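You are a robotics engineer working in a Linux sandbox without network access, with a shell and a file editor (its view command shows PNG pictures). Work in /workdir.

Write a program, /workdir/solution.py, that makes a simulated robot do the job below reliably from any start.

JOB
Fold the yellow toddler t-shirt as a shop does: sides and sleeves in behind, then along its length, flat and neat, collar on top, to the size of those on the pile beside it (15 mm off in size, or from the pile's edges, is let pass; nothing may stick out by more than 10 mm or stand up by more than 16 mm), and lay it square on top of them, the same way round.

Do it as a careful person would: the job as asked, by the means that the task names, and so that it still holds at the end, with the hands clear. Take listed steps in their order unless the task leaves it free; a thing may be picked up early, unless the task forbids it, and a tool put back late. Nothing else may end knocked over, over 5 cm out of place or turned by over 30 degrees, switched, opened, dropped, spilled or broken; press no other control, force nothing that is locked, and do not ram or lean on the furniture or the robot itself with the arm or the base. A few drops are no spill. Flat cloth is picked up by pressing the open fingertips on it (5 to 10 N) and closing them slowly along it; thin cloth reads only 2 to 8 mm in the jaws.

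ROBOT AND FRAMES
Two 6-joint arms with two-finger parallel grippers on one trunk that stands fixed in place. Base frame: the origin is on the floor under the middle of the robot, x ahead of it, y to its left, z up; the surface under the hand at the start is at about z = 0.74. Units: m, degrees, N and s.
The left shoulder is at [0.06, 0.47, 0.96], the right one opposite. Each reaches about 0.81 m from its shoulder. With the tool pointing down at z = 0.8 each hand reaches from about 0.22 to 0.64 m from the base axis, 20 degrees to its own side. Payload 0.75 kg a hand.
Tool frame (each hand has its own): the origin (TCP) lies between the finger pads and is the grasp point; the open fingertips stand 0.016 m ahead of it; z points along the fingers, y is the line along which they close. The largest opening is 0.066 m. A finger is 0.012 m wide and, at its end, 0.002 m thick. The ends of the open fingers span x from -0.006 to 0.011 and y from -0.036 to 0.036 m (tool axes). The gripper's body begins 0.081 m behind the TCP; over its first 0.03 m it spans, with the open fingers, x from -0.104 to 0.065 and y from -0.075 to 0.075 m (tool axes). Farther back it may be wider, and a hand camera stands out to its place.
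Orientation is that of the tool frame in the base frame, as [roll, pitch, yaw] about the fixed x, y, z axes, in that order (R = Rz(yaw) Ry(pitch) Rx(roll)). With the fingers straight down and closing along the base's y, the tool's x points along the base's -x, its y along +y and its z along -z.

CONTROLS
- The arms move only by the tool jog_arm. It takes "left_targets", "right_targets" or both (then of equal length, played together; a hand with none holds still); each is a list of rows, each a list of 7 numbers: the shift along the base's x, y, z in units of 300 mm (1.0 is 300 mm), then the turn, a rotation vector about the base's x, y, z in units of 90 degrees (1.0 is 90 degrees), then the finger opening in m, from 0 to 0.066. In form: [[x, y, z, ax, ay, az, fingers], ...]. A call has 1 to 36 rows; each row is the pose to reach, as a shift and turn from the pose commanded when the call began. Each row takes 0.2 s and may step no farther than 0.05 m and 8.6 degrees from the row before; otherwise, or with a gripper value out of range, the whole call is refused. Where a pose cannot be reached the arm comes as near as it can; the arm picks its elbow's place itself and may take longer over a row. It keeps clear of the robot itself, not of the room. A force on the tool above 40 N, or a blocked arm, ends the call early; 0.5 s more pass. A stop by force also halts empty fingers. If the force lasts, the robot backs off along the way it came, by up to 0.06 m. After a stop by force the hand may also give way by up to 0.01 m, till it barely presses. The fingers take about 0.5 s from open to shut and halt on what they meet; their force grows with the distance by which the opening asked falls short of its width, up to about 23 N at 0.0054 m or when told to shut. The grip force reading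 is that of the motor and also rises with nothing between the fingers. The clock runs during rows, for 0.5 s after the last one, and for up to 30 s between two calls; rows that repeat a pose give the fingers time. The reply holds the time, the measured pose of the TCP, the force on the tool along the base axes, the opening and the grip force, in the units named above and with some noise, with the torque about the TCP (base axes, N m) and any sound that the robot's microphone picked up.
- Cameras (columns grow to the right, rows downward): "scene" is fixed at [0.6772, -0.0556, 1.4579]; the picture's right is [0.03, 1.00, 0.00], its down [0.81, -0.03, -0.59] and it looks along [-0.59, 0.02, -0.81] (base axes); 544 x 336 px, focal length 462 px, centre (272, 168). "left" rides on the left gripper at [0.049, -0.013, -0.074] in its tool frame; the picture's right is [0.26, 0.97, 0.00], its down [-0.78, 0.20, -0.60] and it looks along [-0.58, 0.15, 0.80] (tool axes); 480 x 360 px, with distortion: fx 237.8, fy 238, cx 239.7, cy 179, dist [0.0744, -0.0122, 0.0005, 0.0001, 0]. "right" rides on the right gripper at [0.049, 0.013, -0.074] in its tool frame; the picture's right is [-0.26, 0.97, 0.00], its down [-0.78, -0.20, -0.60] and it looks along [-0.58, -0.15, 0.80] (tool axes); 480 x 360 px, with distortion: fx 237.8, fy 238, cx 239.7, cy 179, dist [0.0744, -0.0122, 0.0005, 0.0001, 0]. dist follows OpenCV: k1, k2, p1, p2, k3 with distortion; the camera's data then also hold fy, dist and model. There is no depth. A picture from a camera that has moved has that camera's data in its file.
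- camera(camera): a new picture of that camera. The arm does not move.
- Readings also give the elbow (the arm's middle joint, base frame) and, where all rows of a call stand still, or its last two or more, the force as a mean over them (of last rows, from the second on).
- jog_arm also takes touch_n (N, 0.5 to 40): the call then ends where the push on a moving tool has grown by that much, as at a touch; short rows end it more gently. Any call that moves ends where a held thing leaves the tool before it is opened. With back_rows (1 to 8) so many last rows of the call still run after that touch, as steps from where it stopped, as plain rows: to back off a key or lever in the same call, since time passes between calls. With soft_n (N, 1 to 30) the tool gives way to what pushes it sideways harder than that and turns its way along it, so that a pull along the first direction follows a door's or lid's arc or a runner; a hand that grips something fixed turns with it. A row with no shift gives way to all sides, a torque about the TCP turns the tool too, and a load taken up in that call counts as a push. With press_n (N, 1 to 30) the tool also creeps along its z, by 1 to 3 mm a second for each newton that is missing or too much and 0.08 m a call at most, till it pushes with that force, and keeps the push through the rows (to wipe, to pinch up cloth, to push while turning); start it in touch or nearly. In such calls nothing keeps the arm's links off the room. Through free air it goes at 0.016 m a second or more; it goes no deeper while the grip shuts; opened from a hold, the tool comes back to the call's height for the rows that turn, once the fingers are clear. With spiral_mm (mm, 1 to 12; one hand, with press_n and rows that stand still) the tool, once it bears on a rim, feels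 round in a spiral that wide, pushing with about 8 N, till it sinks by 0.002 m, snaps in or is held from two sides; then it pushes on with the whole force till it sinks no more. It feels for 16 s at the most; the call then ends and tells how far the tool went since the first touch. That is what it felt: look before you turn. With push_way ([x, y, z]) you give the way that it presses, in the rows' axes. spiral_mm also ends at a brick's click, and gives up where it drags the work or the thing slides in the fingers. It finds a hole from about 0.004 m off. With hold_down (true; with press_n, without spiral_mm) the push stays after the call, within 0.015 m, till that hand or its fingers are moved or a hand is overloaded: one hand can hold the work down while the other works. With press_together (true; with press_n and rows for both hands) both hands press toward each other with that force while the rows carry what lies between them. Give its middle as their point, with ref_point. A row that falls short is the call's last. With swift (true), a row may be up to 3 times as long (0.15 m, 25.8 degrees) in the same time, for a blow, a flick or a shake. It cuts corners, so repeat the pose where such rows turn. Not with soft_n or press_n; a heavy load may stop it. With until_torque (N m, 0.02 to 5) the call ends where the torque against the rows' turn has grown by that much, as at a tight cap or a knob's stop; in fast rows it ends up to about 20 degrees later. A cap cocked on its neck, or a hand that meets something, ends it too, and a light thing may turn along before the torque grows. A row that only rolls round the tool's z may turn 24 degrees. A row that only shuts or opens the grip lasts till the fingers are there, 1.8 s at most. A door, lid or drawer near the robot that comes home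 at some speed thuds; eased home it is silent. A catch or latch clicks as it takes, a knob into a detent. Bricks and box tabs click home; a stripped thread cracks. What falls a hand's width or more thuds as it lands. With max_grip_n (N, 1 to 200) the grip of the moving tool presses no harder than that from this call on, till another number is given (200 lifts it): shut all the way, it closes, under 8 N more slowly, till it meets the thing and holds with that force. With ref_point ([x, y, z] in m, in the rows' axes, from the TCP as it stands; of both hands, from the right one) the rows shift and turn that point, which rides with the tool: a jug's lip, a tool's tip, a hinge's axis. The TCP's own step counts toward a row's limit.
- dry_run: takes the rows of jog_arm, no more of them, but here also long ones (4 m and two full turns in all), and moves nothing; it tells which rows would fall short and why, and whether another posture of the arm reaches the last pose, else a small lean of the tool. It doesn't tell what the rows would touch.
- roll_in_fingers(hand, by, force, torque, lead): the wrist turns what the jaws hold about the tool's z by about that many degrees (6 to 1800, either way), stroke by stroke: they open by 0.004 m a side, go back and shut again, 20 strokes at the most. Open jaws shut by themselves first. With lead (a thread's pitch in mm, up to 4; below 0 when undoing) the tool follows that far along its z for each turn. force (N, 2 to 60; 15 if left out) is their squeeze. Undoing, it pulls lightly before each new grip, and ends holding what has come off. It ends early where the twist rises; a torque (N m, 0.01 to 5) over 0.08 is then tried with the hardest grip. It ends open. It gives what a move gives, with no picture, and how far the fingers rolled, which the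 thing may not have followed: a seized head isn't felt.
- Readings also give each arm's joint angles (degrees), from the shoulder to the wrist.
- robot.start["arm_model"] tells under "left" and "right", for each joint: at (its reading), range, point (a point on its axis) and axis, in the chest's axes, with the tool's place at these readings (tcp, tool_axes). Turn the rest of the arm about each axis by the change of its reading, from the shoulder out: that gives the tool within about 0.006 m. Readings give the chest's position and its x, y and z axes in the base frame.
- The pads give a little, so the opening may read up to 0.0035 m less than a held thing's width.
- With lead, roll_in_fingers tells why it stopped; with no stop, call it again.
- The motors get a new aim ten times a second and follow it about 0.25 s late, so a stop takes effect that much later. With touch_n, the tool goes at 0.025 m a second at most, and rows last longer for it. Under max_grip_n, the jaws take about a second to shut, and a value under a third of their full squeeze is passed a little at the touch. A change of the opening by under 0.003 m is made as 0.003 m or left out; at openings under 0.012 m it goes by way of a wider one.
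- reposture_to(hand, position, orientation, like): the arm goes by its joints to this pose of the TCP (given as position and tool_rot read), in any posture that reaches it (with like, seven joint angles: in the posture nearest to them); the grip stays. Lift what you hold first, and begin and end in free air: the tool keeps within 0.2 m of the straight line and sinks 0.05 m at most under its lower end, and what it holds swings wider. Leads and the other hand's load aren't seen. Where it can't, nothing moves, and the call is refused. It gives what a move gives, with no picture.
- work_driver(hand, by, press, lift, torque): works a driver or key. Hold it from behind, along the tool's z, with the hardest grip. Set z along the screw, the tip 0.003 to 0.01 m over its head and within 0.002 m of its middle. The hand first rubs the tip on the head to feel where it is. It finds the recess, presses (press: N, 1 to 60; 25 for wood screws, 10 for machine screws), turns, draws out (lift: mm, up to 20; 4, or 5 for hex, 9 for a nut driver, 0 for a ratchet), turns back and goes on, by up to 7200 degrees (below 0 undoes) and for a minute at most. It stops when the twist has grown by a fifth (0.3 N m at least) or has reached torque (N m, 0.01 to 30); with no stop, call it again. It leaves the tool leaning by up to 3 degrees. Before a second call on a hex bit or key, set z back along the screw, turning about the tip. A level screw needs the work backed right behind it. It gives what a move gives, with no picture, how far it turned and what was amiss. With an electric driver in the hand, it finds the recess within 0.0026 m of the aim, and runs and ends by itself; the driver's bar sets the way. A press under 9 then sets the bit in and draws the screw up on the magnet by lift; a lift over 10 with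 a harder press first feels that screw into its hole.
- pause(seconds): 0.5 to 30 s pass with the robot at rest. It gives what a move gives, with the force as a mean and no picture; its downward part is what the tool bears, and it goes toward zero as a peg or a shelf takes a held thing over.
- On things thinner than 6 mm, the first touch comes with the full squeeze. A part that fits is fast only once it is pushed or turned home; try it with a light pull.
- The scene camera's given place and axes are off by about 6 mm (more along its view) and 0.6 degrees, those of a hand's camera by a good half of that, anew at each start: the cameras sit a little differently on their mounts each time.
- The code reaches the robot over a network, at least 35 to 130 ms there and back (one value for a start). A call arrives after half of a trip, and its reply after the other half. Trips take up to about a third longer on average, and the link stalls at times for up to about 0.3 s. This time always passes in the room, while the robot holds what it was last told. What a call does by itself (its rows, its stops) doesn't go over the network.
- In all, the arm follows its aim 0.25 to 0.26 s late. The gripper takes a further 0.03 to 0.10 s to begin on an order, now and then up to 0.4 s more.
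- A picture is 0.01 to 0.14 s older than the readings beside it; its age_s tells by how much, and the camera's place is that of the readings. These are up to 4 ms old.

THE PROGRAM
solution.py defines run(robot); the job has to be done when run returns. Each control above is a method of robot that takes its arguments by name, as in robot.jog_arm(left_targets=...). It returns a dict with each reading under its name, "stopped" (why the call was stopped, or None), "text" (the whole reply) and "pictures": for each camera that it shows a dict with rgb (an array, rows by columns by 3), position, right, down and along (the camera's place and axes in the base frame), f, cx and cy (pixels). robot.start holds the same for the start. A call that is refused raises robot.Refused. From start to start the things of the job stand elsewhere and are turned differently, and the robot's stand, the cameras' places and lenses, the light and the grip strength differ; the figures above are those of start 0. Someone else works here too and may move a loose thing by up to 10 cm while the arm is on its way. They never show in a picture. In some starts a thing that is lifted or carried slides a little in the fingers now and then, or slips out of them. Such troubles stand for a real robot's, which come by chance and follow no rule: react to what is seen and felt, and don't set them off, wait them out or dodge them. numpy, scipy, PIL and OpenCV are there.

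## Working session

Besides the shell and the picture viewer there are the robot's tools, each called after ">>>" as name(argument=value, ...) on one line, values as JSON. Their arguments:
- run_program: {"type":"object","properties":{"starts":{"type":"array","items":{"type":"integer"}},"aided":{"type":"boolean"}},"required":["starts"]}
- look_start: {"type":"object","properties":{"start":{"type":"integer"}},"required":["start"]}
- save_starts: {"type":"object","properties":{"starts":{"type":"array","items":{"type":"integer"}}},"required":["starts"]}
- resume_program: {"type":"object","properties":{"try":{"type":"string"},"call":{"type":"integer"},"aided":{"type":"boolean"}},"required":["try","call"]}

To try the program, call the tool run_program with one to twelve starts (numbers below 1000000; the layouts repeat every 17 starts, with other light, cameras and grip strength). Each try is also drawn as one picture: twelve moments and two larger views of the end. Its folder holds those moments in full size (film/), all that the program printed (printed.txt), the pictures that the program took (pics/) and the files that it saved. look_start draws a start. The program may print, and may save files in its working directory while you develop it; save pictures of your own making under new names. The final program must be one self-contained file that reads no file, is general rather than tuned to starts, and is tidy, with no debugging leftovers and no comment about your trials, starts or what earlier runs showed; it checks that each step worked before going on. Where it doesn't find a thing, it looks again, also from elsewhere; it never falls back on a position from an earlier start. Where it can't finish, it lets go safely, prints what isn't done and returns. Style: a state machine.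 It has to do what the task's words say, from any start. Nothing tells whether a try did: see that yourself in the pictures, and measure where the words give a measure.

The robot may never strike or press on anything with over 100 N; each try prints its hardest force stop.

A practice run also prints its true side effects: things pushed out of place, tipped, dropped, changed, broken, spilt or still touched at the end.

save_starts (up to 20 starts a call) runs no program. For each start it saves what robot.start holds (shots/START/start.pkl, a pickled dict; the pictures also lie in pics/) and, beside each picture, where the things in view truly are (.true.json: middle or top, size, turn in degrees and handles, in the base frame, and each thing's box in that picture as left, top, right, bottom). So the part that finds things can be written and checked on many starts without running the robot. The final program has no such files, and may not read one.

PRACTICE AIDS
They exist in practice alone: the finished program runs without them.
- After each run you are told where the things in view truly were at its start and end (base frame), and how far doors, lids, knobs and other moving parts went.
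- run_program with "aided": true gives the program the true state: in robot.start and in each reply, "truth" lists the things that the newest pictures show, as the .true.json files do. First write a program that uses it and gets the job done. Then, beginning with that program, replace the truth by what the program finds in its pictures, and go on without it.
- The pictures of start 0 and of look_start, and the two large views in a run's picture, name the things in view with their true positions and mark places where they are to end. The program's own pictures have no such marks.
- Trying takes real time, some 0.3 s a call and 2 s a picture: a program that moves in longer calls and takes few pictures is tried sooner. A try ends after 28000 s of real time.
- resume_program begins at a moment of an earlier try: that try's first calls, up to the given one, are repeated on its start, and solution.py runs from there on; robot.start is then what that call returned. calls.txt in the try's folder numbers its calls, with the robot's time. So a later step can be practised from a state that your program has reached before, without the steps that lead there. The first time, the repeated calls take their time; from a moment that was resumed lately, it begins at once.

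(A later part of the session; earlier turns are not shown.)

```bash
cd /workdir/dev; cat see2.py
```

```text
import scipy.ndimage as ndi

# Half outline of a flat toddler t-shirt (along from the hem, across from the middle), m.
PATTERN = np.array([[0, 0], [0, 150.3], [233, 150.4], [217, 188], [298.5, 239.4], [311, 225.7], [350, 155.4], [389.4, 61.8],
                    [400.5, 50.3], [389.3, 27.7], [385.7, 0]]) / 1000
# Half outline of a shirt folded as in a shop, in shares of its length and width.
FOLDED = np.array([[-0.5, 0], [-0.487, 0.29], [-0.455, 0.445], [-0.395, 0.48], [0.335, 0.5], [0.4, 0.43], [0.447, 0.315],
                   [0.5, 0.265], [0.47, 0.15], [0.46, 0]])
LENGTH = PATTERN[:, 0].max()
OUTLINE = np.vstack([PATTERN, PATTERN[-2:0:-1] * [1, -1]])


def off_outline(points, polygon):
    """Signed distance of points from a polygon (outside > 0) and the outward normals there."""
    sides = np.roll(polygon, -1, 0) - polygon
    d = points[:, None] - polygon
    r = d - np.clip((d * sides).sum(-1) / (sides * sides).sum(-1), 0, 1)[..., None] * sides
    length = np.linalg.norm(r, axis=-1)
    k, i = length.argmin(1), np.arange(len(points))
    normal = (sides[:, ::-1] * [-1, 1] / np.linalg.norm(sides, axis=1)[:, None])[k]
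    return length[i, k] * np.sign((r[i, k] * normal).sum(1)), normal


class View:
    """One picture, its colour masks and the pose of its camera."""

    def __init__(self, picture, arm=None):
        self.arm = arm
        self.K = np.array([[picture["f"], 0, picture["cx"]], [0, picture.get("fy", picture["f"]), picture["cy"]], [0, 0, 1.0]])
        self.dist = np.array(picture.get("dist", np.zeros(5)), float)
        self.given = (np.array(picture["position"], float),
                      Rot.from_matrix(np.array([picture["right"], picture["down"], picture["along"]]).T).as_matrix())
        self.c, self.R = self.given
        self.nudge = np.zeros(6)
        self.raw = picture["rgb"]
        if arm is not None:
            p, tool, J, _ = arm.fk(arm.q)
            self.chain = np.zeros((6, 12))
            self.chain[:3, :6] = J[:3] + np.cross(J[3:].T, self.c - p).T
            self.chain[3:, :6] = J[3:]
            self.chain[:3, 6:9] = self.chain[3:, 9:] = tool
            self.q, self.opening = arm.q.copy(), arm.opening
        self.place()
        rgb = cv2.GaussianBlur(picture["rgb"].astype(np.float32), (0, 0), 0.7)
        top, low = rgb.max(2), rgb.min(2)
        pale = (low > 0.62 * top) & (top > 0.6 * np.percentile(top, 97))
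        white = np.median(rgb[pale], 0) if pale.sum() > 500 else np.full(3, np.percentile(top, 97) * 0.9)
        self.rgb = rgb = rgb / white
        r, g, b = rgb[..., 0], rgb[..., 1], rgb[..., 2]
        self.yellow = tidy((g - b > 0.22 * r) & (g > 0.60 * r) & (g < r) & (r > 0.45), 200)
        self.blue = tidy((b > 1.3 * r) & (b > 1.05 * g) & (b > 0.2), 200)
        self.dark = (rgb.max(2) < 0.55) & ~self.blue & ~self.yellow

    def place(self):
        """Update the camera pose from the arm's calibration."""
        c, R = self.given
        if self.arm is not None:
            p0, R0 = self.arm.fk(self.q)[:2]
            p1, R1 = self.arm.fk(self.q + self.arm.offsets)[:2]
            c = p1 + R1 @ (R0.T @ (c - p0) + self.arm.mount[:3])
            R = R1 @ rotv(self.arm.mount[3:]) @ R0.T @ R
        self.c, self.R = c + self.nudge[:3], rotv(self.nudge[3:]) @ R

    def rays(self, pixels):
        if not len(pixels):
            return np.zeros((0, 3))
        flat = cv2.undistortPointsIter(pixels.reshape(-1, 1, 2).astype(float), self.K, self.dist, None, None, (3, 20, 1e-8))
        return np.c_[flat.reshape(-1, 2), np.ones(len(pixels))]

    def hit(self, rays, z):
        d = rays @ self.R.T
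        return self.c + d * ((z - self.c[2]) / np.minimum(d[:, 2], -1e-3))[:, None]

    def pixels(self, points):
        return self.project((points - self.c) @ self.R)

    def project(self, q):
        flat = q[..., :2] / np.maximum(q[..., 2:], 1e-3)
        r2 = np.minimum((flat * flat).sum(-1, keepdims=True), 4)
        return flat * (1 + self.dist[0] * r2 + self.dist[1] * r2 * r2) * self.K[[0, 1], [0, 1]] + self.K[:2, 2]

    def sample(self, image, points):
        uv = self.pixels(points).astype(np.float32)
        return cv2.remap(image.astype(np.float32), uv[..., 0], uv[..., 1], cv2.INTER_LINEAR)

    def border(self, mask, tone):
        """Rays through the border of a mask where the table lies beyond it, and rays a pixel farther along it."""
        contours = cv2.findContours(mask.astype(np.uint8), cv2.RETR_EXTERNAL, cv2.CHAIN_APPROX_NONE)[0]
        if not contours:
            return np.zeros((2, 0, 3))
        at = np.concatenate([c[::2, 0] for c in contours])
        gy, gx = np.gradient(cv2.GaussianBlur(mask.astype(np.float32), (0, 0), 2))
        out = -np.c_[gx[at[:, 1], at[:, 0]], gy[at[:, 1], at[:, 0]]]
        out /= np.linalg.norm(out, axis=1)[:, None] + 1e-9
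        line = (at[:, None] + np.arange(-4, 5.1, 0.5)[None, :, None] * out[:, None]).astype(np.float32)
        profile = cv2.remap(tone, line[..., 0], line[..., 1], cv2.INTER_LINEAR)
        inner, outer = profile[:, :3].mean(1)[:, None], profile[:, -3:].mean(1)[:, None]
        shift = 0.5 * np.clip((profile - outer) / np.maximum(inner - outer, 1e-3), 0, 1).sum(1) - 4.25
        beyond = cv2.remap(self.rgb, line[:, -4:, 0], line[:, -4:, 1], cv2.INTER_LINEAR)
        good = ((beyond.min(2) > 0.5) & (beyond.min(2) > 0.75 * beyond.max(2))).all(1)
        good &= (line.min(1) > 1).all(1) & (line.max(1) < np.array(mask.shape[::-1]) - 2).all(1)
        edge, along = (at + shift[:, None] * out)[good], out[good, ::-1] * [-1, 1]
        return np.array([self.rays(edge), self.rays(edge + along)])

    def fingertips(self):
        """Pairs of a fingertip's corner and the ray on which it shows, both in the tool frame."""
        found, (c, R) = [], self.arm.camera
        for side in (-1, 1):
            corner = np.array([0.0076, side * (self.opening / 2 + 0.0011), 0.0181])
            at, behind = self.project((np.array([corner, corner + [0, side * 0.002, -0.004]]) - c) @ R)
            origin = at.astype(int) - [38, 48]
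            patch = self.rgb[origin[1]:origin[1] + 76, origin[0]:origin[0] + 76].max(2)
            dark = patch < 0.55 * np.percentile(patch, 70)
            blobs, count = ndi.label(ndi.binary_opening(dark))
            if count == 1 and 0.02 < dark.mean() < 0.45:
                pixels = np.argwhere(dark & ndi.binary_dilation(blobs > 0, iterations=3))[:, ::-1]
                ahead = pixels @ unit(at - behind)
                found.append((corner, unit(R @ self.rays(origin + pixels[ahead > ahead.max() - 1.5].mean(0)[None])[0])))
        return found

    def yellow_border(self):
        return self.border(self.yellow, self.rgb[..., 1] - self.rgb[..., 2])

    def blue_border(self):
        return self.border(self.blue, -self.rgb[..., 0])

    def edges(self, border, z, radius=0.0):
        """Rows of x, y and the outward normal along an edge that is rounded about the height z."""
        points, ahead = self.hit(border[0], z), self.hit(border[1], z)
        normal = (ahead - points)[:, 1::-1] * [-1, 1]
        normal /= np.linalg.norm(normal, axis=1)[:, None] + 1e-12
        slant = ((points - self.c)[:, :2] * normal).sum(1) / (self.c[2] - z)
        rows = np.c_[points[:, :2] - normal * radius * (np.hypot(1, slant) - 1)[:, None], normal]
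        return rows[np.linalg.norm(points - self.c, axis=1) < 3 * (self.c[2] - z)]


def tidy(mask, least):
    labels, count = ndi.label(ndi.binary_opening(mask))
    keep = np.bincount(labels.ravel(), minlength=count + 1) >= least
    keep[0] = False
    return keep[labels]


def rough_shirt(views):
    """Pose (x, y, yaw) at which the pattern best covers the yellow in the views."""
    cell, xs, ys = 0.01, np.arange(-0.1, 1.1, 0.01), np.arange(-0.8, 0.8, 0.01)
    grid = np.stack(np.broadcast_arrays(xs[:, None], ys[None], TABLE), -1)
    votes = sum(v.sample(np.where(v.yellow, 1.0, np.where(v.dark, 0.0, -1.0)), grid) for v in views)
    votes = np.clip(votes, -1.5, 1.5).astype(np.float32)
    best = (-np.inf, None)
    for yaw in np.radians(np.arange(-180, 180, 4)):
        shape = (OUTLINE - [0.2, 0]) @ plane(yaw).T
        stamp = np.zeros((65, 65), np.float32)
        cv2.fillPoly(stamp, [np.round((shape[:, ::-1] / cell + 32) * 8).astype(np.int32)], 1, shift=3)
        _, score, _, (j, i) = cv2.minMaxLoc(cv2.matchTemplate(votes, stamp, cv2.TM_CCORR))
        if score > best[0]:
            best = (score, np.r_[np.array([xs[i + 32], ys[j + 32]]) - plane(yaw) @ [0.2, 0], yaw], score / stamp.sum())
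    return best[1], best[2]


def plane(yaw):
    return np.array([[math.cos(yaw), -math.sin(yaw)], [math.sin(yaw), math.cos(yaw)]])


ARM_SPREAD = np.r_[np.radians([1.0, 0.6, 0.6, 3.0, 1.5, 2.0]), [0.003] * 3, np.radians([0.3] * 3)]
HAND_SPREAD = np.r_[[0.001] * 3, np.radians([0.15] * 3)]
SCENE_SPREAD = np.r_[[0.008] * 3, np.radians([0.7] * 3)]


def fit_shirt(groups, poses, arms=()):
    """Fit the pattern to the yellow borders. Each group of views has its own shirt pose; the given
    arms are calibrated along the way. Returns the poses and, per group, each view's share of good points."""
    views = [(k, v, v.yellow_border()[0, ::2]) for k, group in enumerate(groups) for v in group]
    tips = [(v.arm, *tip) for _, v, _ in views if v.arm in arms and v.opening > 0.02 for tip in v.fingertips()]
    poses = np.array(poses, float)
    first_arm = poses.size
    first_view = first_arm + 12 * len(arms)
    size = first_view + 6 * len(views)
    spread = np.concatenate([np.full(first_arm, 1.0)] + [ARM_SPREAD] * len(arms) + [SCENE_SPREAD if v.arm is None else HAND_SPREAD for _, v, _ in views])
    for width in (0.03, 0.03, 0.02, 0.015, 0.01, 0.007, 0.005, 0.003, 0.002, 0.002, 0.002, 0.002):
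        now = np.concatenate([np.zeros(first_arm)] + [np.r_[a.offsets, a.mount] for a in arms] + [v.nudge for _, v, _ in views])
        H, g, shares = np.diag(spread ** -2), -now / spread ** 2, []
        for n, (k, view, rays) in enumerate(views):
            view.place()
            P = view.hit(rays, TABLE + 0.003)
            turn, arm_of = plane(poses[k, 2]), P[:, :2] - poses[k, :2]
            miss, normal = off_outline(arm_of @ turn, OUTLINE)
            normal, d = normal @ turn.T, P - view.c
            m = np.c_[normal, -(normal * d[:, :2]).sum(1) / d[:, 2]]
            twist = np.c_[m, np.cross(d, m)]
            J = np.zeros((len(P), size))
            J[:, 3 * k:3 * k + 3] = np.c_[-normal, normal[:, 0] * arm_of[:, 1] - normal[:, 1] * arm_of[:, 0]]
            J[:, first_view + 6 * n:][:, :6] = twist
            if view.arm in arms:
                J[:, first_arm + 12 * arms.index(view.arm):][:, :12] = twist @ view.chain
            noise = 0.0015 + np.linalg.norm(d, axis=1) * np.linalg.norm(m, axis=1) / view.K[0, 0]
            weight = (noise ** 2 + width ** 2) ** -1 * (1 + (miss / (1.5 * width)) ** 2) ** -2
            H += J.T @ (J * weight[:, None])
            g -= J.T @ (miss * weight)
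            near = np.abs(miss) < 0.1
            shares.append((k, (np.abs(miss) < 0.004).sum(), near.sum()))
        for arm, corner, ray in tips:
            ray, d = rotv(arm.mount[3:]) @ ray, corner - arm.camera[0] - arm.mount[:3]
            across = np.eye(3) - np.outer(ray, ray)
            miss = across @ d
            J = np.c_[across, np.cross(np.eye(3), d).T]
            weight = 0.001 ** -2 * (1 + miss @ miss / (0.7 * width) ** 2) ** -2
            k = first_arm + 12 * arms.index(arm) + 6
            H[k:k + 6, k:k + 6] += weight * J.T @ J
            g[k:k + 6] += weight * J.T @ miss
        step = np.linalg.solve(H, g)
        poses += step[:first_arm].reshape(-1, 3)
        for n, arm in enumerate(arms):
            arm.offsets = arm.offsets + step[first_arm + 12 * n:][:6]
            arm.mount = arm.mount + step[first_arm + 12 * n + 6:][:6]
        for n, (_, view, _) in enumerate(views):
            view.nudge = view.nudge + step[first_view + 6 * n:][:6]
    for _, view, _ in views:
        view.place()
    return poses, shares


def match(edges, polygon, pose):
    """How far each edge point lies outside the polygon at that pose, and whether it faces the same way."""
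    turn = plane(pose[2])
    miss, normal = off_outline((edges[:, :2] - pose[:2]) @ turn, polygon)
    return miss, (normal * (edges[:, 2:] @ turn)).sum(1) > 0.7


def fit_outline(edges, shape, guess, slack, search=0.0):
    """Fit x, y, yaw and the sizes of shape(*sizes) to edge points, after a search of shifts up to the given one.
    Returns them with the edge points that agree."""
    guess, slack = np.array(guess, float), np.array(slack, float)
    p = guess.copy()
    if len(edges) < 10:
        return p, edges[:0]
    if search:
        few, polygon = edges[::1 + len(edges) // 80], shape(*p[3:])
        steps = np.arange(-round(search / 0.008), round(search / 0.008) + 1) * 0.008
        shifts = np.stack(np.meshgrid(steps, steps, [0], [0], [0])[:4], -1).reshape(-1, 4)
        miss, same = match((few - shifts[:, None]).reshape(-1, 4), polygon, p)
        score = (same * np.exp(-(miss / 0.007) ** 2)).reshape(len(shifts), -1).mean(1)
        p[:2] += shifts[np.argmax(score - 0.05 * (shifts ** 2).sum(1) / search ** 2), :2]
    for width in (0.015, 0.012, 0.008, 0.006, 0.004, 0.004, 0.003):
        miss, same = match(edges, shape(*p[3:]), p)
        J = np.array([match(edges, shape(*q[3:]), q)[0] - miss for q in p + 1e-5 * np.eye(len(p))]).T.clip(-2e-5, 2e-5) / 1e-5
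        weight = same * (1 + (miss / width) ** 2) ** -2 / (0.004 ** 2 + width ** 2)
        p -= np.linalg.solve(J.T @ (J * weight[:, None]) + np.diag(slack ** -2), J.T @ (miss * weight) + (p - guess) / slack ** 2)
    miss, same = match(edges, shape(*p[3:]), p)
    return p, edges[same & (abs(miss) < 0.004)]


def half_outline(hem=None, top=None):
    """One side of the shirt: flat, or folded in along a line at these distances from the middle."""
    if hem is None:
        return PATTERN
    shoulder = np.interp(top, PATTERN[7:5:-1, 1], PATTERN[7:5:-1, 0])
    return np.vstack([[[0, 0], [0, hem], [shoulder, top]], PATTERN[7:]])


def joined(left, right):
    return np.vstack([left, right[-2:0:-1] * [1, -1]])


def strip_outline(left_hem, left_top, right_hem, right_top, short=0.0):
    """The shirt with both sides in, less a length at its lower end; the origin stays at the hem."""
    polygon = joined(half_outline(left_hem, left_top), half_outline(right_hem, right_top))
    polygon[polygon[:, 0] == 0, 0] = short
    return polygon


def pack_outline(length, width):
    """A folded shirt about its middle, the collar ahead."""
    return joined(FOLDED, FOLDED) * [length, width]


def patch_middle(views, colour, z):
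    """Middle and area of the largest patch of a colour, seen as lying at the height z."""
    xs, ys = np.arange(0.0, 1.0, 0.005), np.arange(-0.9, 0.9, 0.005)
    grid = np.stack(np.broadcast_arrays(xs[:, None], ys[None], z), -1)
    votes = sum(v.sample(np.where(getattr(v, colour), 1.0, np.where(v.dark, 0.0, -0.9)), grid)
                * (np.linalg.norm(grid - v.c, axis=-1) < 2.5 * (v.c[2] - z)) for v in views)
    labels, count = ndi.label(votes > 0)
    if not count:
        return None, 0.0
    patch = labels == 1 + np.bincount(labels.ravel())[1:].argmax()
    return grid[patch].mean(0)[:2], patch.sum() * 0.005 ** 2


def fit_pack(edges, middle, size=(0.195, 0.176)):
    """Fit a folded shirt that may be turned any way: x, y, yaw, length, width, and the edge points that agree."""
    edges = edges[np.linalg.norm(edges[:, :2] - middle, axis=1) < 0.18]
    yaw = np.angle(((edges[:, 2] + 1j * edges[:, 3]) ** 4).sum()) / 4
    fits = [fit_outline(edges, pack_outline, [*middle, yaw + k * math.pi / 2, *size], [0.05, 0.05, 0.2, 0.01, 0.01]) for k in (0, 1, -1, 2)]
    scores = [np.exp(-(match(good, pack_outline(*p[3:]), p)[0] / 0.002) ** 2).sum() for p, good in fits]
    LOG(f"    turns {np.round(scores)}")
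    return fits[np.argmax(scores)]
```

```bash
cd /workdir/dev; cat exp4.py; cat e10.py
```

```text
Nip = namedtuple("Nip", "at out width rot")
STAGE = Frame([0.282, 0.0], 0)
PILE_TOP = TABLE + 0.04
NECK = PATTERN[-1, 0]

def frame_of(p): return Frame(p[:2], math.degrees(p[2]))
def pose_of(F): return [*F.o[:2], math.radians(F.yaw)]
def placed(F, polygon): return polygon @ F.R[:2, :2].T + F.o[:2]
def tilted(yaw, toward, lean): return rotv(np.cross(toward, UP) * math.radians(lean)) @ attitude(yaw)
def yellow_edges(views, z, radius=0.0): return np.concatenate([v.edges(v.yellow_border(), z, radius) for v in views])
def near(edges, at, radius): return edges[np.linalg.norm(edges[:, :2] - at[:2], axis=1) < radius]
def nip(arm, at, out, width, R, scoop=4.0):
    R = rotv(np.cross(UP, out) * math.radians(scoop)) @ R
    return Nip(at, out, width, arm.within_reach(at + out * 0.025, R, R[:, 1]))
def jaws(n, share, z, push=0.0):
    y = n.rot[:, 1] * np.sign(n.rot[:, 1] @ n.out); half = n.width * share / 2
    tip = n.at + y * half; tip[2] = n.at[2] + z + abs(y[2]) * half + 0.006 * abs(n.rot[2, 0])
    return Pose(tip, n.rot, 2 * half, push)
def corners(M):
    def keep(E):
        u, v = ((E[:, :2] - M.o[:2]) @ M.R[:2, :2]).T
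        return E[(u > -0.05) | (abs(v) > 0.06)]
    return keep
def mm(x): return np.round(1000 * np.asarray(x, float)).astype(int).tolist()

class Job:
    def __init__(s, robot, c):
        s.g = Rig(robot); s.arms = s.g.arms; s.c = c; s.folds = {"left": (), "right": ()}
    def things(s):
        t = s.g.seen["truth"]; t = t["things"] if isinstance(t, dict) else t
        return {x["name"].split()[1]: x for x in t}
    def check(s, tag, F):
        T = s.g.truth()
        if T: LOG(f"    FIT {tag} neck err {mm((F.at(NECK + 0.002, 0) - T['neck'])[:2])} at {F.o.round(3)} {F.yaw:.1f}")
    def snap(s, cams=HANDS): return [View(s.g.pic(c), s.arms.get(c)) for c in cams]
    def view(s, poses, tag="view"):
        s.g.go(poses, tag=tag, step=0.045, turn=8)
        return s.snap(list(poses))
    def view_from(s, x, y, z, yaw, lean):
        return s.view({h: Pose(np.array([x, a.side * y, z]), attitude(-a.side * yaw, lean), 0.066) for h, a in s.arms.items()})
    def fit_flat(s, V):
        P, sh = fit_shirt(s.groups + [V], s.poses + [rough_shirt(V)[0]], list(s.arms.values()))
        for a in s.arms.values(): a.goal = Pose(*a.where(), a.goal.grip)
        s.groups.append(V); s.poses = list(P); s.F = frame_of(P[-1]); s.check("flat", s.F)
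    def survey(s):
        V = [View(p, s.arms.get(c)) for c, p in s.g.robot.start["pictures"].items()]
        for v in [(0.42, 0.13, 1.10, 0, 0), (0.34, 0.14, 0.95, 25, -10), (0.42, 0.17, 1.02, 75, 5), (0.50, 0.17, 0.95, 35, 15)]:
            V += s.view_from(*v)
        s.groups, s.poses = [], []; s.fit_flat(V); s.size = np.array([0.199, 0.18]); s.drags = 0
        return "stage"
    def stage(s):
        g, F = s.g, s.F
        if s.drags == 2 or (abs(F.o[0] - STAGE.o[0]) < 0.008 and abs(F.at(0.3, 0)[1]) < 0.016 and abs(F.yaw) < 4.5): return "left_hem"
        def at(Fr, z, push=0):
            tips = {h: Fr.at(0.30, a.side * 0.135, z) for h, a in s.arms.items()}
            return {h: Pose(tips[h], a.within_reach(tips[h], attitude(Fr.yaw - a.side * 45)), 0.0, push) for h, a in s.arms.items()}
        N = Frame(STAGE.o - [0, 0.3 * math.sin(math.radians(-0.1 * F.yaw)), 0], -0.1 * F.yaw); s.drags += 1
        g.go(at(F, 0.03), hold=1, learn=1, tag="hover", step=0.045)
        g.go(at(F, 0.004), at(F, 0.004, 2), at(N, 0.004, 2), at(N, 0.004, 2), at(N, 0.004), at(N, 0.012), at(N, 0.04), step=0.012, tag="drag")
        s.fit_flat(s.view_from(0.55, 0.15, 0.95, 20, 10) + s.view_from(0.36, 0.14, 1.0, 0, -5))
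        return "stage"
    def outline(s): return joined(half_outline(*s.folds["left"]), half_outline(*s.folds["right"]))
    def pinch(s, nips, polygon, edge=(0.743, 0.0), hover=0.04, tag="pinch", force=8, tries=3, depth=0.002, search=0.04, aside={}, keep=None):
        g = s.g; nips = dict(nips); done = {}; base = dict(nips)
        P = lambda f, z, push=0: {h: jaws(n, f, z, push) for h, n in nips.items()}
        for attempt in range(tries):
            for look in range(2):
                g.go({**P(1, hover + 0.03 * (look == 0)), **aside}, {**P(1, hover), **aside}, hold=1, learn=1, tag=tag + " hover", step=0.045, turn=8); far = 0
                for h, n in nips.items():
                    E = near(yellow_edges(s.snap([h]), *edge), n.at, 0.1); shape = polygon - base[h].at[:2]
                    if keep: E = keep(E)
                    p, good = fit_outline(E, lambda: shape, [*n.at[:2], 0], [0.02, 0.02, 0.12 if search > 0.03 else 0.03], search)
                    LOG(f"    NEAR {tag} {h} {mm(p[:2] - base[h].at[:2])} {math.degrees(p[2]):.1f} {len(good)}/{len(E)} span {np.linalg.eigvalsh(good[:, 2:].T @ good[:, 2:]).round()}")
                    if len(good) >= 20:
                        far = max(far, np.linalg.norm(p[:2] - n.at[:2])); nips[h] = n._replace(at=np.r_[p[:2], n.at[2]] - 0.004 * attempt * n.out)
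                if far < 0.045: break
            g.go(P(1, hover * 0.8), P(1, 0.014), P(1, depth), P(1, depth, 2), step=0.015, hold=1, tag=tag + " press")
            for h in nips:
                a = s.arms[h]; give = float(a.fk(a.q)[2][2] ** 2 @ a.GIVE)
                a.bias[2] += np.clip((a.force[2] - force) * give, -0.007, 0.006)
            g.play({h: [jaws(n, f, depth, 2) for f in [1, 1, *np.linspace(1, 0, 9)[1:], 0, 0]] for h, n in nips.items()}, tag=tag + " shut"); s.snap(list(nips))
            LOG("    PINCH " + tag + " " + str({h: s.arms[h].opening for h in nips}))
            for h in list(nips):
                s.arms[h].bias[2] = 0
                if s.arms[h].opening > 0.0008: done[h] = nips.pop(h)
            if not nips: break
            g.go({h: g.now(h, UP * 0.03, push=0, grip=0.02) for h in nips}, tag="again"); aside = {}
        return {**nips, **done}
    def swing(s, ends, height=0.8, n=18, **kw):
        paths = {}
        for h, end in ends.items():
            a = s.g.now(h, push=0); r = np.linalg.norm((end.tip - a.tip)[:2]) / 2; paths[h] = []
            for t in np.linspace(0, 1, n + 1)[1:]:
                tip = a.tip + (end.tip - a.tip) * (1 - math.cos(math.pi * t)) / 2 + UP * height * r * math.sin(math.pi * t)
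                paths[h].append(Pose(tip, s.arms[h].within_reach(tip, blend(a, end, t).rot), 0.0))
        s.g.play(paths, learn=0.7, **kw)
    def let_go(s, hands, ahead, opening, sweep, rise=0.0, tag="off", shift=0.0):
        g = s.g; d = ahead * sweep + UP * rise; first = ahead * shift
        g.go({h: g.now(h, first, grip=opening) for h in hands}, n=2, tag="open")
        g.go({h: g.now(h, d - first) for h in hands}, {h: g.now(h, d - first + UP * 0.06) for h in hands}, step=0.03, n=3, tag=tag)
    def hem(s, h):
        F, a, c = s.F, s.arms[h], s.c; V = a.side * F.R[:, 1]; other = HANDS[a.side > 0]; gather = c["hg"]
        u, v = 0.017, PATTERN[1, 1] - gather
        aside = {other: Pose(np.array([0.33, -a.side * 0.19, 1.0]), attitude(0, -5), 0.066)}
        s.pinch({h: nip(a, F.at(u, a.side * v), V, gather + 0.016, attitude(F.yaw))}, placed(F, s.outline()), tag="hem", aside=aside, search=0.024)
        s.swing({h: Pose(F.at(u + c["du"], a.side * (s.size[1] + 0.016 - v), 0.016), attitude(F.yaw), 0.0)}, n=12, tag="arc"); s.snap([other]); s.g.truth()
        s.let_go([h], -V, 0.018, c["hs"], c.get("hr", 0.0)); s.snap([other]); s.g.truth()
    def sleeve(s, h):
        F, a, c = s.F, s.arms[h], s.c; U, V = F.R[:, 0], a.side * F.R[:, 1]; other = HANDS[a.side > 0]
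        u, v = 0.292, PATTERN[4, 1] - c["sg"]; d = -0.025 * U
        s.pinch({h: nip(a, F.at(u, a.side * v) + d, V, c["sg"] + 0.013, attitude(F.yaw))}, placed(F, s.outline()) + d[:2], tag="sleeve")
        s.swing({h: Pose(F.at(u, a.side * (s.size[1] + 0.022 - v), 0.02 if a.side > 0 else 0.028), attitude(F.yaw), 0.0)}, tag="arc"); s.snap([other]); s.g.truth()
        s.let_go([h], -V, c["so"], c["ss"], 0.004); s.folds[h] = (s.size[1] / 2,) * 2
    def left_hem(s): s.hem("left"); return "left_sleeve"
    def left_sleeve(s):
        s.sleeve("left")
        V = s.view({"left": Pose(np.array([0.54, 0.03, 0.98]), attitude(0, 0), 0.066)}, "half") + s.snap(["right"]); E = yellow_edges(V, 0.744, 0.003)
        p, good = fit_outline(E, lambda a, b: joined(half_outline(a, b), PATTERN), [*pose_of(s.F), *s.folds["left"]], [0.03, 0.03, 0.1, 0.015, 0.015], 0.024)
        LOG(f"    HALF moved {mm(p[:2] - s.F.o[:2])} {math.degrees(p[2]) - s.F.yaw:.1f} folds {mm(p[3:])} {len(good)}/{len(E)}")
        s.F = frame_of(p); s.folds["left"] = tuple(p[3:]); s.check("half", s.F); s.g.save("half")
        s.g.go({"left": Pose(np.array([0.42, 0.19, 1.0]), attitude(0, 0), 0.066)}, step=0.045, tag="clear")
        return "right_hem"
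    def right_hem(s): s.hem("right"); return "right_sleeve"
    def right_sleeve(s):
        s.sleeve("right"); s.g.go({"right": Pose(np.array([0.50, -0.12, 0.92]), attitude(0, 0), 0.066)}, step=0.045, tag="clear")
        return "length"
    def pair(s, F, u, half, z, grip, lean=0.0, tilt=16):
        U, W = F.R[:, 0], F.R[:, 1]
        return {h: Pose(F.at(u, a.side * half, z), rotv(np.cross(U, UP) * math.radians(lean)) @ tilted(F.yaw + a.side * 90, -a.side * W, tilt), grip) for h, a in s.arms.items()}
    def length(s):
        g, c = s.g, s.c
        V = s.view(s.pair(s.F, 0.17, 0.11, 0.21, 0.066), "strip"); E = yellow_edges(V, 0.746, 0.005)
        p, good = fit_outline(E, strip_outline, [*pose_of(s.F), *s.folds["left"], *s.folds["right"], 0], [0.03, 0.03, 0.1, 0.015, 0.015, 0.015, 0.015, 0.005], 0.024)
        LOG(f"    STRIP moved {mm(p[:2] - s.F.o[:2])} {math.degrees(p[2]) - s.F.yaw:.1f} folds {mm(p[3:])} {len(good)}/{len(E)}")
        F = frame_of(p); s.check("strip", F); g.save("strip"); U, W = F.R[:, 0], F.R[:, 1]; polygon = strip_outline(*p[3:]); gather = c["lg"]
        edge = {"left": p[3], "right": p[5]}; R = s.pair(F, 0, 0, 0, 0)
        nips = s.pinch({h: nip(a, F.at(p[7] + gather, a.side * (edge[h] - c["lv"])), -U, gather + 0.014, R[h].rot, c["ls"]) for h, a in s.arms.items()},
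                       placed(F, polygon), edge=(0.746, 0.005), hover=0.045, tag="length", force=7, search=0.016)
        g.save("hem"); T0 = g.truth(); half = (nips["left"].at - nips["right"].at) @ W / 2; grip_u = p[7] + gather
        mid = (nips["left"].at + nips["right"].at) / 2; C = Frame(mid, F.yaw); back = c["back"]
        g.go(*[s.pair(C, u, half, z, 0.0) for u, z in [(0, 0.03), (-0.5 * back, 0.08), (-back, 0.125), (0.01 - back, 0.16), (0.08 - back, 0.172), (0.16 - back, 0.155)]], step=0.028, learn=0.5, tag="pull")
        at = F.at(NECK - 0.045 - back, 0); E = near(yellow_edges(s.snap(), 0.746, 0.005), at, 0.14); shape = polygon - [NECK, 0]
        q, good = fit_outline(E, lambda: shape, [*at[:2], p[2]], [0.03, 0.02, 0.05], 0.04)
        LOG(f"    COLLAR {mm(q[:2] - at[:2])} {math.degrees(q[2] - p[2]):.1f} {len(good)}/{len(E)} held {[a.opening for a in s.arms.values()]}")
        F = frame_of(q); F = Frame(F.at(-NECK, 0), F.yaw); s.check("collar", F); g.pic("scene")
        F = Frame(F.at(0, (p[4] - p[6]) / 2), F.yaw); U = F.R[:, 0]; end = LENGTH - c["short"] - grip_u; z = c["lz"]
        g.go(s.pair(F, end - 0.055, half, 0.125, 0.0), s.pair(F, end - 0.02, half, 0.08, 0.0, c["ll"] / 2), s.pair(F, end, half, z, 0.0, c["ll"]), step=0.022, hold=1, learn=0.8, tag="over"); s.snap(); g.truth()
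        s.let_go(HANDS, U, c["lo"], c["lsw"], 0.004)
        V = s.view(s.pair(F, 0.29, 0.10, 0.17, 0.066), "pack"); g.pic("scene"); g.truth()
        M = Frame(F.at(LENGTH - s.size[0] / 2, 0), F.yaw)
        E = corners(M)(yellow_edges(V, 0.753, 0.010))
        p, good = fit_outline(E, pack_outline, [*pose_of(M), *s.size], [0.01, 0.01, 0.05, 0.015, 0.01])
        LOG(f"    PACK {mm(p[:2] - M.o[:2])} {math.degrees(p[2]) - M.yaw:.1f} size {mm(p[3:])} at {p[:2].round(3)} {len(good)}/{len(E)}")
        s.pack, s.pack_size, s.collar = frame_of(p), p[3:], F; g.save("pack")
        return "flip" if c["flip"] else "pile"
    def over_pile(s, P): return Pose(P.at(0.0, 0.035, 0.19), tilted(P.yaw - 90, P.R[:, 1], 8), 0.066)
    def find_pack(s, V, M, tag):
        E = corners(M)(near(yellow_edges(V, 0.753, 0.010), M.o, 0.2))
        p, good = fit_outline(E, pack_outline, [*pose_of(M), *s.pack_size], [0.03, 0.03, 0.2, 0.008, 0.008], 0.032)
        LOG(f"    FIND {tag} {mm((np.r_[p[:2], 0] - M.o) @ M.R)[:2]} {math.degrees(p[2]) - M.yaw:.1f} size {mm(p[3:])} at {p[:2].round(3)} {len(good)}/{len(E)}")
        s.pack = frame_of(p); s.result(tag, s.pack)
    def flip(s):
        g, c, F = s.g, s.c, s.pack; U, W = F.R[:, 0], F.R[:, 1]; L, B = s.pack_size; R = s.pair(F, 0, 0, 0, 0); inner = c["fi"]
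        nips = s.pinch({h: nip(a, F.at(inner - L / 2, a.side * (B / 2 - c["fv"])), -U, inner + 0.018, R[h].rot, 6) for h, a in s.arms.items()},
                       placed(F, pack_outline(L, B)), edge=(0.753, 0.01), hover=0.06, tag="flip", depth=0.005, force=6, search=0.0, keep=corners(F))
        half = (nips["left"].at - nips["right"].at) @ W / 2; hang = L - inner; C = Frame((nips["left"].at + nips["right"].at) / 2, F.yaw); N = Frame([0.31, -0.02], 0)
        g.go(s.pair(C, 0, half, 0.04, 0.0), s.pair(C, -0.03, half, 0.12, 0.0), s.pair(N, 0, half, hang + 0.025, 0.0), step=0.025, hold=1, learn=0.5, tag="hang"); g.pic("scene")
        g.go(*[s.pair(N, u, half, z, 0.0) for u, z in [(0.035, hang - 0.015), (0.09, 0.115), (0.15, 0.06), (0.2, 0.028), (0.23, 0.024)]], step=0.022, hold=1, learn=0.7, tag="down"); s.snap()
        s.let_go(HANDS, N.R[:, 0], 0.03, 0.03, 0.004, shift=0.012)
        M = Frame(N.at(0.23 + inner - L / 2, 0), 180)
        V = s.view(s.pair(Frame(M.o, 0), 0, 0.10, 0.17, 0.066), "flipped"); g.pic("scene"); s.find_pack(V, M, "flipped"); g.save("flipped")
        return "pile"
    def pile(s):
        g = s.g
        g.go({"left": Pose(np.array([0.40, 0.25, 0.90]), attitude(0, 0), 0.066), "right": Pose(np.array([0.40, -0.33, 1.05]), attitude(-90, -5), 0.066)}, step=0.045, turn=8, tag="pile0")
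        V = s.snap(["right"]); middle, area = patch_middle(V, "blue", PILE_TOP - 0.01); B = s.things()["blue"]
        E = np.concatenate([v.edges(v.blue_border(), PILE_TOP - 0.009, 0.008) for v in V]); p, good = fit_pack(E, middle); s.P = frame_of(p); s.P.o[2] = PILE_TOP
        LOG(f"    PILE err {mm(p[:2] - B['centre'][:2])} {s.P.yaw - B['yaw'] - 90:.1f} size {mm(p[3:])} {len(good)}/{len(E)} {B['centre']} {B['yaw'] + 90}")
        s.T = Frame(B["centre"], B["yaw"] + 90); s.T.o[2] = PILE_TOP
        if np.linalg.norm(s.T.o - s.P.o) > 0.015 or abs(s.T.yaw - s.P.yaw) > 4: s.P = s.T
        return "slide"
    def slide(s):
        g, c, a, F = s.g, s.c, s.arms["right"], s.pack; G = Frame(s.P.at(0, 0.18 + c["gap"]), s.P.yaw); G.o[0] = max(G.o[0], 0.275)
        turn = (G.yaw - F.yaw + 270) % 360 - 270; yaw = 90 if c["flip"] else 0; z = c["sz"]
        at = lambda t, z: {"right": Pose(F.o + (G.o - F.o) * t + UP * z, attitude(yaw + turn * t), 0.066)}
        g.go({"right": Pose(F.at(0, 0, 0.15) - [0, 0.1, 0], attitude(yaw / 2), 0.066)}, at(0, 0.09), at(0, 0.055), step=0.045, turn=8, hold=1, learn=1, tag="slide hover")
        g.go(at(0, z), step=0.02, hold=1, tag="slide press")
        g.go(*[at(t, z) for t in np.linspace(0, 1, 5)[1:]], step=0.015, turn=7, hold=2, tag="slide"); g.pic("scene")
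        g.go(at(1, 0.07), step=0.02, tag="up")
        V = s.view({"right": s.over_pile(G)}, "slid"); s.find_pack(V, G, "slid"); g.save("slid")
        return "haul"
    def haul(s):
        g, c, a, F, P = s.g, s.c, s.arms["right"], s.pack, s.P; inner = c["inner"]; side = 1 if c["peel"] else -1; B = s.pack_size[1]; D = -P.R[:, 1]
        eye = {"left": Pose(np.array([0.40, 0.16 + 0.05 * side, 0.83]), attitude(-90, 35), 0.066)}
        n = s.pinch({"right": nip(a, F.at(0, side * (B / 2 - inner)), side * F.R[:, 1], inner + 0.018, attitude(F.yaw), c["es"])}, placed(F, pack_outline(*s.pack_size)),
                    edge=(0.753, 0.01), hover=0.06, tag="edge", depth=0.004, force=6, search=0.0, keep=corners(F), aside=eye)["right"]
        g.save("edge"); start = ((n.at - P.o) @ P.R)[:2]; end = inner - B / 2 - c["slack"]; h = c["h"]; lean = c["lean"]
        if c["peel"]: way = [[(start[1] - 0.005, 0.04, 0), (start[1] - 0.05, 0.8 * h, 0.3), (start[1] - 0.12, h, 0.6)], [(start[1] - 0.20, h, 1)], [((start[1] - 0.2 + end + 0.05) / 2, (h + 0.07) / 2, 1)], [(end + 0.04, 0.066, 0.6), (end, 0.06, 0)]]
        else: way = [[(start[1], 0.03, 0), (0.125, 0.7 * h, 0.7), (0.09, h, 1)], [(0.045, h, 1)], [(0.0, (h + 0.06) / 2, 0.8)], [(end + 0.03, 0.062, 0.4), (end, 0.06, 0)]]
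        for part in way:
            share = lambda v: np.clip((v - 0.09) / (start[1] - 0.09), 0, 1)
            g.go(*[{"right": Pose(P.at(start[0] * share(v), v, z - 0.04), tilted(P.yaw + (F.yaw - P.yaw) * share(v), D, lean * t), 0.0)} for v, z, t in part], step=0.018, learn=0.5, tag="haul")
            g.pic("scene"); g.pic("left"); g.pic("right")
        LOG(f"    HELD {a.opening}"); s.result("held", s.T)
        s.let_go(["right"], D, c["eo"], max(0.012, c["sw"]), 0.004, shift=0.012)
        s.inspect("laid"); g.save("laid")
        return "pat"
    def result(s, tag, F):
        T = s.g.truth(); loc = lambda q: mm((np.array(q) - F.o) @ F.R); B = s.things().get("blue", {})
        if T: LOG(f"    RESULT {tag} top {mm(T['top_z'] - F.o[2])} c {loc(T['centre'])} box {[loc(q) for q in T['corners']]} neck {loc(T['neck'])} own {[loc(q) for q in T['own_corners']]} blue {B.get('centre')} {B.get('yaw')}")
    def inspect(s, tag, sides=True):
        g, P = s.g, s.P
        s.view({"right": Pose(P.at(0.0, 0.06, 0.19), tilted(P.yaw - 90, P.R[:, 1], 15), 0.066)}, tag + " top"); s.result(tag, s.T); g.pic("scene"); g.pic("left")
    def pat(s):
        g, c, P = s.g, s.c, s.P; path = []
        at = lambda u, v, z, yaw=-90, grip=0.066, push=0: {"right": Pose(P.at(u, v, z), tilted(P.yaw + yaw, P.R[:, 0], -10 * (P.at(u, v)[0] < 0.27)), grip, push)}
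        if c["pat"] == "poke":
            g.go(at(-0.045, 0.06, 0.06), hold=1, learn=1, step=0.045, turn=8, tag="pat hover")
            for u, v in [(-0.045, 0.05), (-0.045, 0), (-0.045, -0.05), (0.03, -0.05), (0.03, 0.05)]: path += [at(u, v, 0.05), at(u, v, 0.012), at(u, v, 0.012), at(u, v, 0.05)]
            g.go(*path, step=0.04, tag="pat"); s.inspect("patted")
        if c["pat"] == "push":
            g.go(at(0, -0.125, 0.08), at(0, -0.125, -0.028), hold=1, learn=1, step=0.03, turn=8, tag="push hover")
            g.go(at(0, -0.075, -0.028), step=0.008, tag="push", touch_n=8)
            g.go({"right": g.now("right", -0.02 * P.R[:, 1])}, {"right": g.now("right", -0.02 * P.R[:, 1] + 0.1 * UP)}, tag="up"); s.inspect("pushed")
        g.save("end")
        return None
BASE = dict(hg=0.023, du=0.003, hs=0.035, sg=0.025, so=0.02, ss=0.025, lg=0.02, lv=0.022, ls=6, back=0.045, short=0.006, lz=0.04, ll=0, lo=0.024, lsw=0.025,
            flip=False, fi=0.024, fv=0.022, gap=0.055, sz=0.010, peel=False, inner=0.024, es=8, slack=0.008, h=0.085, lean=0, eo=0.035, sw=0.03, pat="poke")
VARIANTS = [
    dict(peel=True, h=0.10, gap=0.03),
    dict(peel=True, h=0.13, gap=0.03, es=12, pat="push"),
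    dict(peel=True, h=0.075, gap=0.10, inner=0.03, sz=0.013),
    dict(peel=True, h=0.09, gap=0.05, inner=0.018, lean=30, sz=0.007),
    dict(flip=True),
    dict(flip=True, h=0.065, fi=0.03, sz=0.013, es=12),
    dict(flip=True, h=0.11, fi=0.018, sz=0.007, inner=0.018),
    dict(flip=True, h=0.085, lean=35, fv=0.028, inner=0.03),
    dict(h=0.085, lean=-35, pat="push"),
    dict(h=0.065, lean=35, inner=0.035),
    dict(h=0.11, lean=35, es=12),
    dict(h=0.085, inner=0.018, es=4),
]
def run(robot):
    c = dict(BASE, **VARIANTS[(start_no() // 17) % 12]); LOG(str(VARIANTS[(start_no() // 17) % 12]))
    job = Job(robot, c); state = "survey"
    try:
        while state: state = getattr(job, state)()
    finally: job.g.save("last")
```

```bash
cd /workdir; ls runs | tail -30; cat dev/show.py dev/ortho.py dev/crop.py dev/mock.py dev/util.py
```

```text
012_start517
012_start535
012_start556
012_start574
012_start594
012_start605
013_start613
013_start631
013_start649
013_start667
013_start685
013_start703
013_start721
013_start739
013_start757
013_start775
013_start793
013_start811
014_start1010
014_start829
014_start849
014_start865
014_start867
014_start898
014_start902
014_start920
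014_start938
014_start956
014_start974
014_start992
"""show.py BATCH STARTS|all cols height  tag:cam[:k] ...   pictures taken after the call with that tag"""
import sys, glob, cv2, pickle, numpy as np
sys.path.insert(0,'/workdir/dev'); from mont import mont
def pics(d):
    out=[]; tag='start'; cnt={}; k=0
    for x in pickle.load(open(d+'/rec.pkl','rb')):
        if 'pic' in x: out.append((tag,k,x['cam'],x))
        elif x['n']!=cnt.get('n'):
            tag=x['tag']; k=cnt[tag]=cnt.get(tag,-1)+1; cnt['n']=x['n']
    return out
def dirs(b,st):
    ds=sorted(glob.glob(f'/workdir/runs/{b}_start*'), key=lambda d:(int(d.split('start')[1])//17)%12)
    return ds if st=='all' else [f'/workdir/runs/{b}_start{s}' for s in st.split(',')]
if __name__=='__main__':
    b,st,cols,h=sys.argv[1:5]; ims=[]
    for d in dirs(b,st):
        P=pics(d)
        if len(sys.argv)==5: print(d,[(t,k,c[0]) for t,k,c,_ in P]); continue
        for spec in sys.argv[5:]:
            t,c,*k=spec.split(':'); m=[p for p in P if p[0]==t and p[2][0]==c]
            try: p=m[int(k[0]) if k else 0]; i=p[3]['pic']['rgb'][...,::-1]
            except IndexError: i=np.zeros((360,480,3),np.uint8)
            i=cv2.resize(i[::-1,::-1] if c!='s' else i,(480,360)).copy(); cv2.putText(i,d.split('start')[1]+' '+spec,(4,16),0,0.55,(0,0,255),1); ims.append(i)
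    if ims: mont(ims,int(cols),int(h))
"""ortho.py BATCH STARTS cols x0 x1 y0 y1 z ppm spec[+spec] ..."""
import sys, glob, cv2, pickle, numpy as np, os
sys.path.insert(0,'/workdir/dev'); from mont import mont; from show import pics, dirs
M={}; exec(open('/workdir/dev/lib2.py').read()+open('/workdir/dev/see2.py').read(),M); M['LOG']=lambda x:None
def arms(d):
    st=pickle.load(open(sorted(glob.glob(d+'/state_*.pkl'),key=os.path.getmtime)[-1],'rb'))[0]; A={}
    for h,v in st.items(): a=object.__new__(M['Arm']); a.__dict__.update(v); A[h]=a
    return A
def view(A,x):
    a=A.get(x['cam'])
    if a: a.q=x['q']
    return M['View'](x['pic'],a)
def pick(P,spec):
    t,c,*k=spec.split(':'); m=[p for p in P if p[0]==t and p[2][0]==c]
    return m[int(k[0]) if k else 0][3]
def ortho(V,x0,x1,y0,y1,z,ppm,o=None,R=None):
    xs=np.arange(x1,x0,-1/ppm); ys=np.arange(y1,y0,-1/ppm)
    G=np.stack(np.broadcast_arrays(xs[:,None],ys[None],z),-1).astype(float)
    if o is not None: G=G@R.T+o
    out=np.zeros(G.shape,np.float32); best=np.zeros(G.shape[:2])
    for v in V:
        ok=v.sample(cv2.erode((~v.dark).astype(np.uint8),np.ones((3,3))),G)>0.9
        d=G-v.c; w=ok*(d@v.R[:,2]>0)*(-d[...,2])/np.linalg.norm(d,axis=-1)**2.5
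        im=v.sample(v.rgb,G); m=w>best; out[m]=im[m]; best[m]=w[m]
    im=np.ascontiguousarray(np.clip(out*215,0,255).astype(np.uint8)[...,::-1])
    for x in np.arange(np.ceil(x0*20)/20,x1,0.05):
        for y in np.arange(np.ceil(y0*20)/20,y1,0.05): cv2.circle(im,(int((y1-y)*ppm),int((x1-x)*ppm)),1,(255,0,0),-1)
    return im
if __name__=='__main__':
    b,st,cols=sys.argv[1:4]; box=list(map(float,sys.argv[4:10])); ims=[]
    for d in dirs(b,st):
        P=pics(d); A=arms(d)
        for spec in sys.argv[10:]:
            try: im=ortho([view(A,pick(P,s)) for s in spec.split('+')],*box)
            except IndexError: im=ortho([],*box)
            cv2.putText(im,d.split('start')[1],(4,16),0,0.55,(0,0,255),1); ims.append(im)
    mont(ims,int(cols),ims[0].shape[0])
"""crop.py BATCH STARTS cols size half spec... : crops about the yellow patch, enlarged"""
import sys; a=sys.argv; sys.argv=['x']
from ortho import *
b,st,cols,size,half=a[1:6]; half=int(half); ims=[]
for d in dirs(b,st):
    P=pics(d)
    for spec in a[6:]:
        try:
            x=pick(P,spec); v=M['View'](x['pic']); m=v.yellow; im=x['pic']['rgb'][...,::-1]
            c=np.argwhere(m).mean(0).astype(int) if m.any() else np.array(m.shape)//2
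            im=np.pad(im,((half,half),(half,half),(0,0)))[c[0]:c[0]+2*half,c[1]:c[1]+2*half]
            if x['cam']!='scene': im=im[::-1,::-1]
        except IndexError: im=np.zeros((9,9,3),np.uint8)
        im=cv2.resize(im,(int(size),)*2,interpolation=cv2.INTER_CUBIC); cv2.putText(im,d.split('start')[1]+' '+spec,(4,16),0,0.5,(0,0,255),1); ims.append(im)
mont(ims,int(cols),int(size))
"""Ideal robot for catching coding slips: python3 mock.py START"""
import sys, os, pickle, json, glob, math, copy
import numpy as np, cv2
n = int(sys.argv[1]); os.makedirs(f'/tmp/mock/start{n}', exist_ok=True); os.chdir(f'/tmp/mock/start{n}')
if os.path.exists('log.txt'): os.remove('log.txt')
S = {}; exec(open('/workdir/solution.py').read(), S)
M = {}; exec(open('/workdir/dev/lib1.py').read() + open('/workdir/dev/see2.py').read(), M); M['LOG'] = lambda x: None
Rot, rotv = M['Rot'], M['rotv']
class Robot:
    class Refused(Exception): pass
    def __init__(s):
        d = pickle.load(open(f'/workdir/shots/{n % 17}/start.pkl', 'rb')); T = {}
        for f in glob.glob(f'/workdir/shots/{n % 17}/pics/*.true.json'):
            for t in json.load(open(f))['things']: T[t['name']] = t
        d['truth'] = dict(things=list(T.values())); s.start = d; s.now = {k: v for k, v in d.items() if k != 'pictures'}
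        s.arms = {h: M['Arm'](h, d) for h in ('left', 'right')}; s.t = 0; s.T = T
        s.cmd = {h: (a.read_p, a.read_R) for h, a in s.arms.items()}; s.q = {h: a.q for h, a in s.arms.items()}
        s.cam = {}
        for h, a in s.arms.items():
            p = d['pictures'][h]; s.cam[h] = (a.read_R.T @ (p['position'] - a.read_p), a.read_R.T @ np.array([p['right'], p['down'], p['along']]).T)
    def jog_arm(s, left_targets=None, right_targets=None, **kw):
        for h, rows in (('left', left_targets), ('right', right_targets)):
            if rows is None: continue
            assert 1 <= len(rows) <= 36; p0, R0 = s.cmd[h]; a = s.arms[h]; k = len(rows)
            for r in rows:
                p, R = p0 + 0.3 * np.array(r[:3]), rotv(np.array(r[3:6]) * math.pi / 2) @ R0
                assert np.linalg.norm(p - s.cmd[h][0]) <= 0.05 and np.linalg.norm(M['logm'](R @ s.cmd[h][1].T)) <= math.radians(8.6) and 0 <= r[6] <= 0.066
                s.cmd[h] = p, R; s.q[h], e = a.ik(p, R, s.q[h])
                s.bad = getattr(s, 'bad', 0) + (e > 0.003)
                if e > 0.003 and s.bad < 4: print('unreachable', h, p.round(3), np.degrees(s.q[h]).round())
            q = s.q[h] + a.SAG * a.fk(s.q[h])[3]; p, R = a.fk(q)[:2]
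            s.now.update({h + '_position': p.tolist(), h + '_tool_rot': Rot.from_matrix(R).as_euler('xyz', degrees=True).tolist(), h + '_opening': max(rows[-1][6], 0.002), h + '_joint angles': np.insert(np.degrees(q), 2, 0).tolist()})
        s.t += 0.2 * k + 0.6
        return dict(s.now, clock=round(s.t, 1), stopped=None, text='', pictures={})
    def dry_run(s, **kw): return dict(text='every row is in reach')
    def pause(s, seconds): s.t += seconds; return dict(s.now, clock=round(s.t, 1), stopped=None, text='', pictures={})
    def camera(s, camera):
        p = dict(s.start['pictures'][camera])
        if camera != 'scene':
            t, R = np.array(s.now[camera + '_position']), Rot.from_euler('xyz', s.now[camera + '_tool_rot'], degrees=True).as_matrix()
            c, Q = t + R @ s.cam[camera][0], R @ s.cam[camera][1]
            p.update(position=c, right=Q[:, 0], down=Q[:, 1], along=Q[:, 2])
            v = M['View'](p); im = np.full_like(p['rgb'], 220)
            F = M['true_frame'](s.T['yellow toddler t-shirt']) if s.t < 9 else M['Frame']([0.275, 0], 0)
            dense = lambda P: np.concatenate([np.linspace(a, b, 10) for a, b in zip(P, np.roll(P, -1, 0))])
            cv2.fillPoly(im, [(v.pixels(dense(np.array([F.at(u, w, 0.003) for u, w in M['OUTLINE']]))) * 8).astype(np.int32)], (220, 175, 70), shift=3)
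            b = s.T.get('folded blue t-shirt')
            if b: cv2.fillPoly(im, [(v.pixels(dense(np.array([np.array(b['centre']) + M['rz'](b['yaw']) @ [i * 0.09, j * 0.1, 0.008] for i, j in ((1, 1), (1, -1), (-1, -1), (-1, 1))]))) * 8).astype(np.int32)], (70, 110, 160), shift=3)
            p['rgb'] = im
        return dict(s.now, clock=round(s.t, 1), stopped=None, text='', pictures={camera: p}, truth=list(s.T.values()))
r = Robot(); S['run'](r); print('done, sim time', round(r.t, 1))
import numpy as np, cv2, pickle, json, glob
from scipy.spatial.transform import Rotation as Rot
def load(s):
    d=pickle.load(open(f'/workdir/shots/{s}/start.pkl','rb'))
    T={}
    for f in glob.glob(f'/workdir/shots/{s}/pics/*.true.json'):
        for t in json.load(open(f))['things']: T[t['name'].split()[1] if t['name'].startswith('folded') else 'shirt']=t
    return d,T
def camR(p): 
    R=np.array([p['right'],p['down'],p['along']],float).T
    u,s,vt=np.linalg.svd(R); return u@vt
def project(p,X,R=None,c=None):
    R=camR(p) if R is None else R; c=np.array(p['position']) if c is None else c
    q=(np.asarray(X,float)-c)@R
    x=q[...,0]/q[...,2]; y=q[...,1]/q[...,2]
    if 'dist' in p:
        k1,k2,p1,p2,k3=p['dist']; r2=np.minimum(x*x+y*y,4); g=1+k1*r2+k2*r2*r2+k3*r2**3
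        x,y=x*g+2*p1*x*y+p2*(r2+2*x*x), y*g+p1*(r2+2*y*y)+2*p2*x*y
    uv=np.stack([p['f']*x+p['cx'],p.get('fy',p['f'])*y+p['cy']],-1)
    uv[q[...,2]<=0.01]=-1e4
    return uv
def ortho(p,z=0.742,x0=0.1,x1=0.8,y0=-0.7,y1=0.4,res=0.001,R=None,c=None):
    xs=np.arange(x1,x0,-res); ys=np.arange(y1,y0,-res)
    X=np.stack(np.broadcast_arrays(xs[:,None],ys[None,:],z),-1)
    uv=project(p,X,R,c).astype(np.float32)
    return cv2.remap(p['rgb'],uv[...,0],uv[...,1],cv2.INTER_LINEAR)
```

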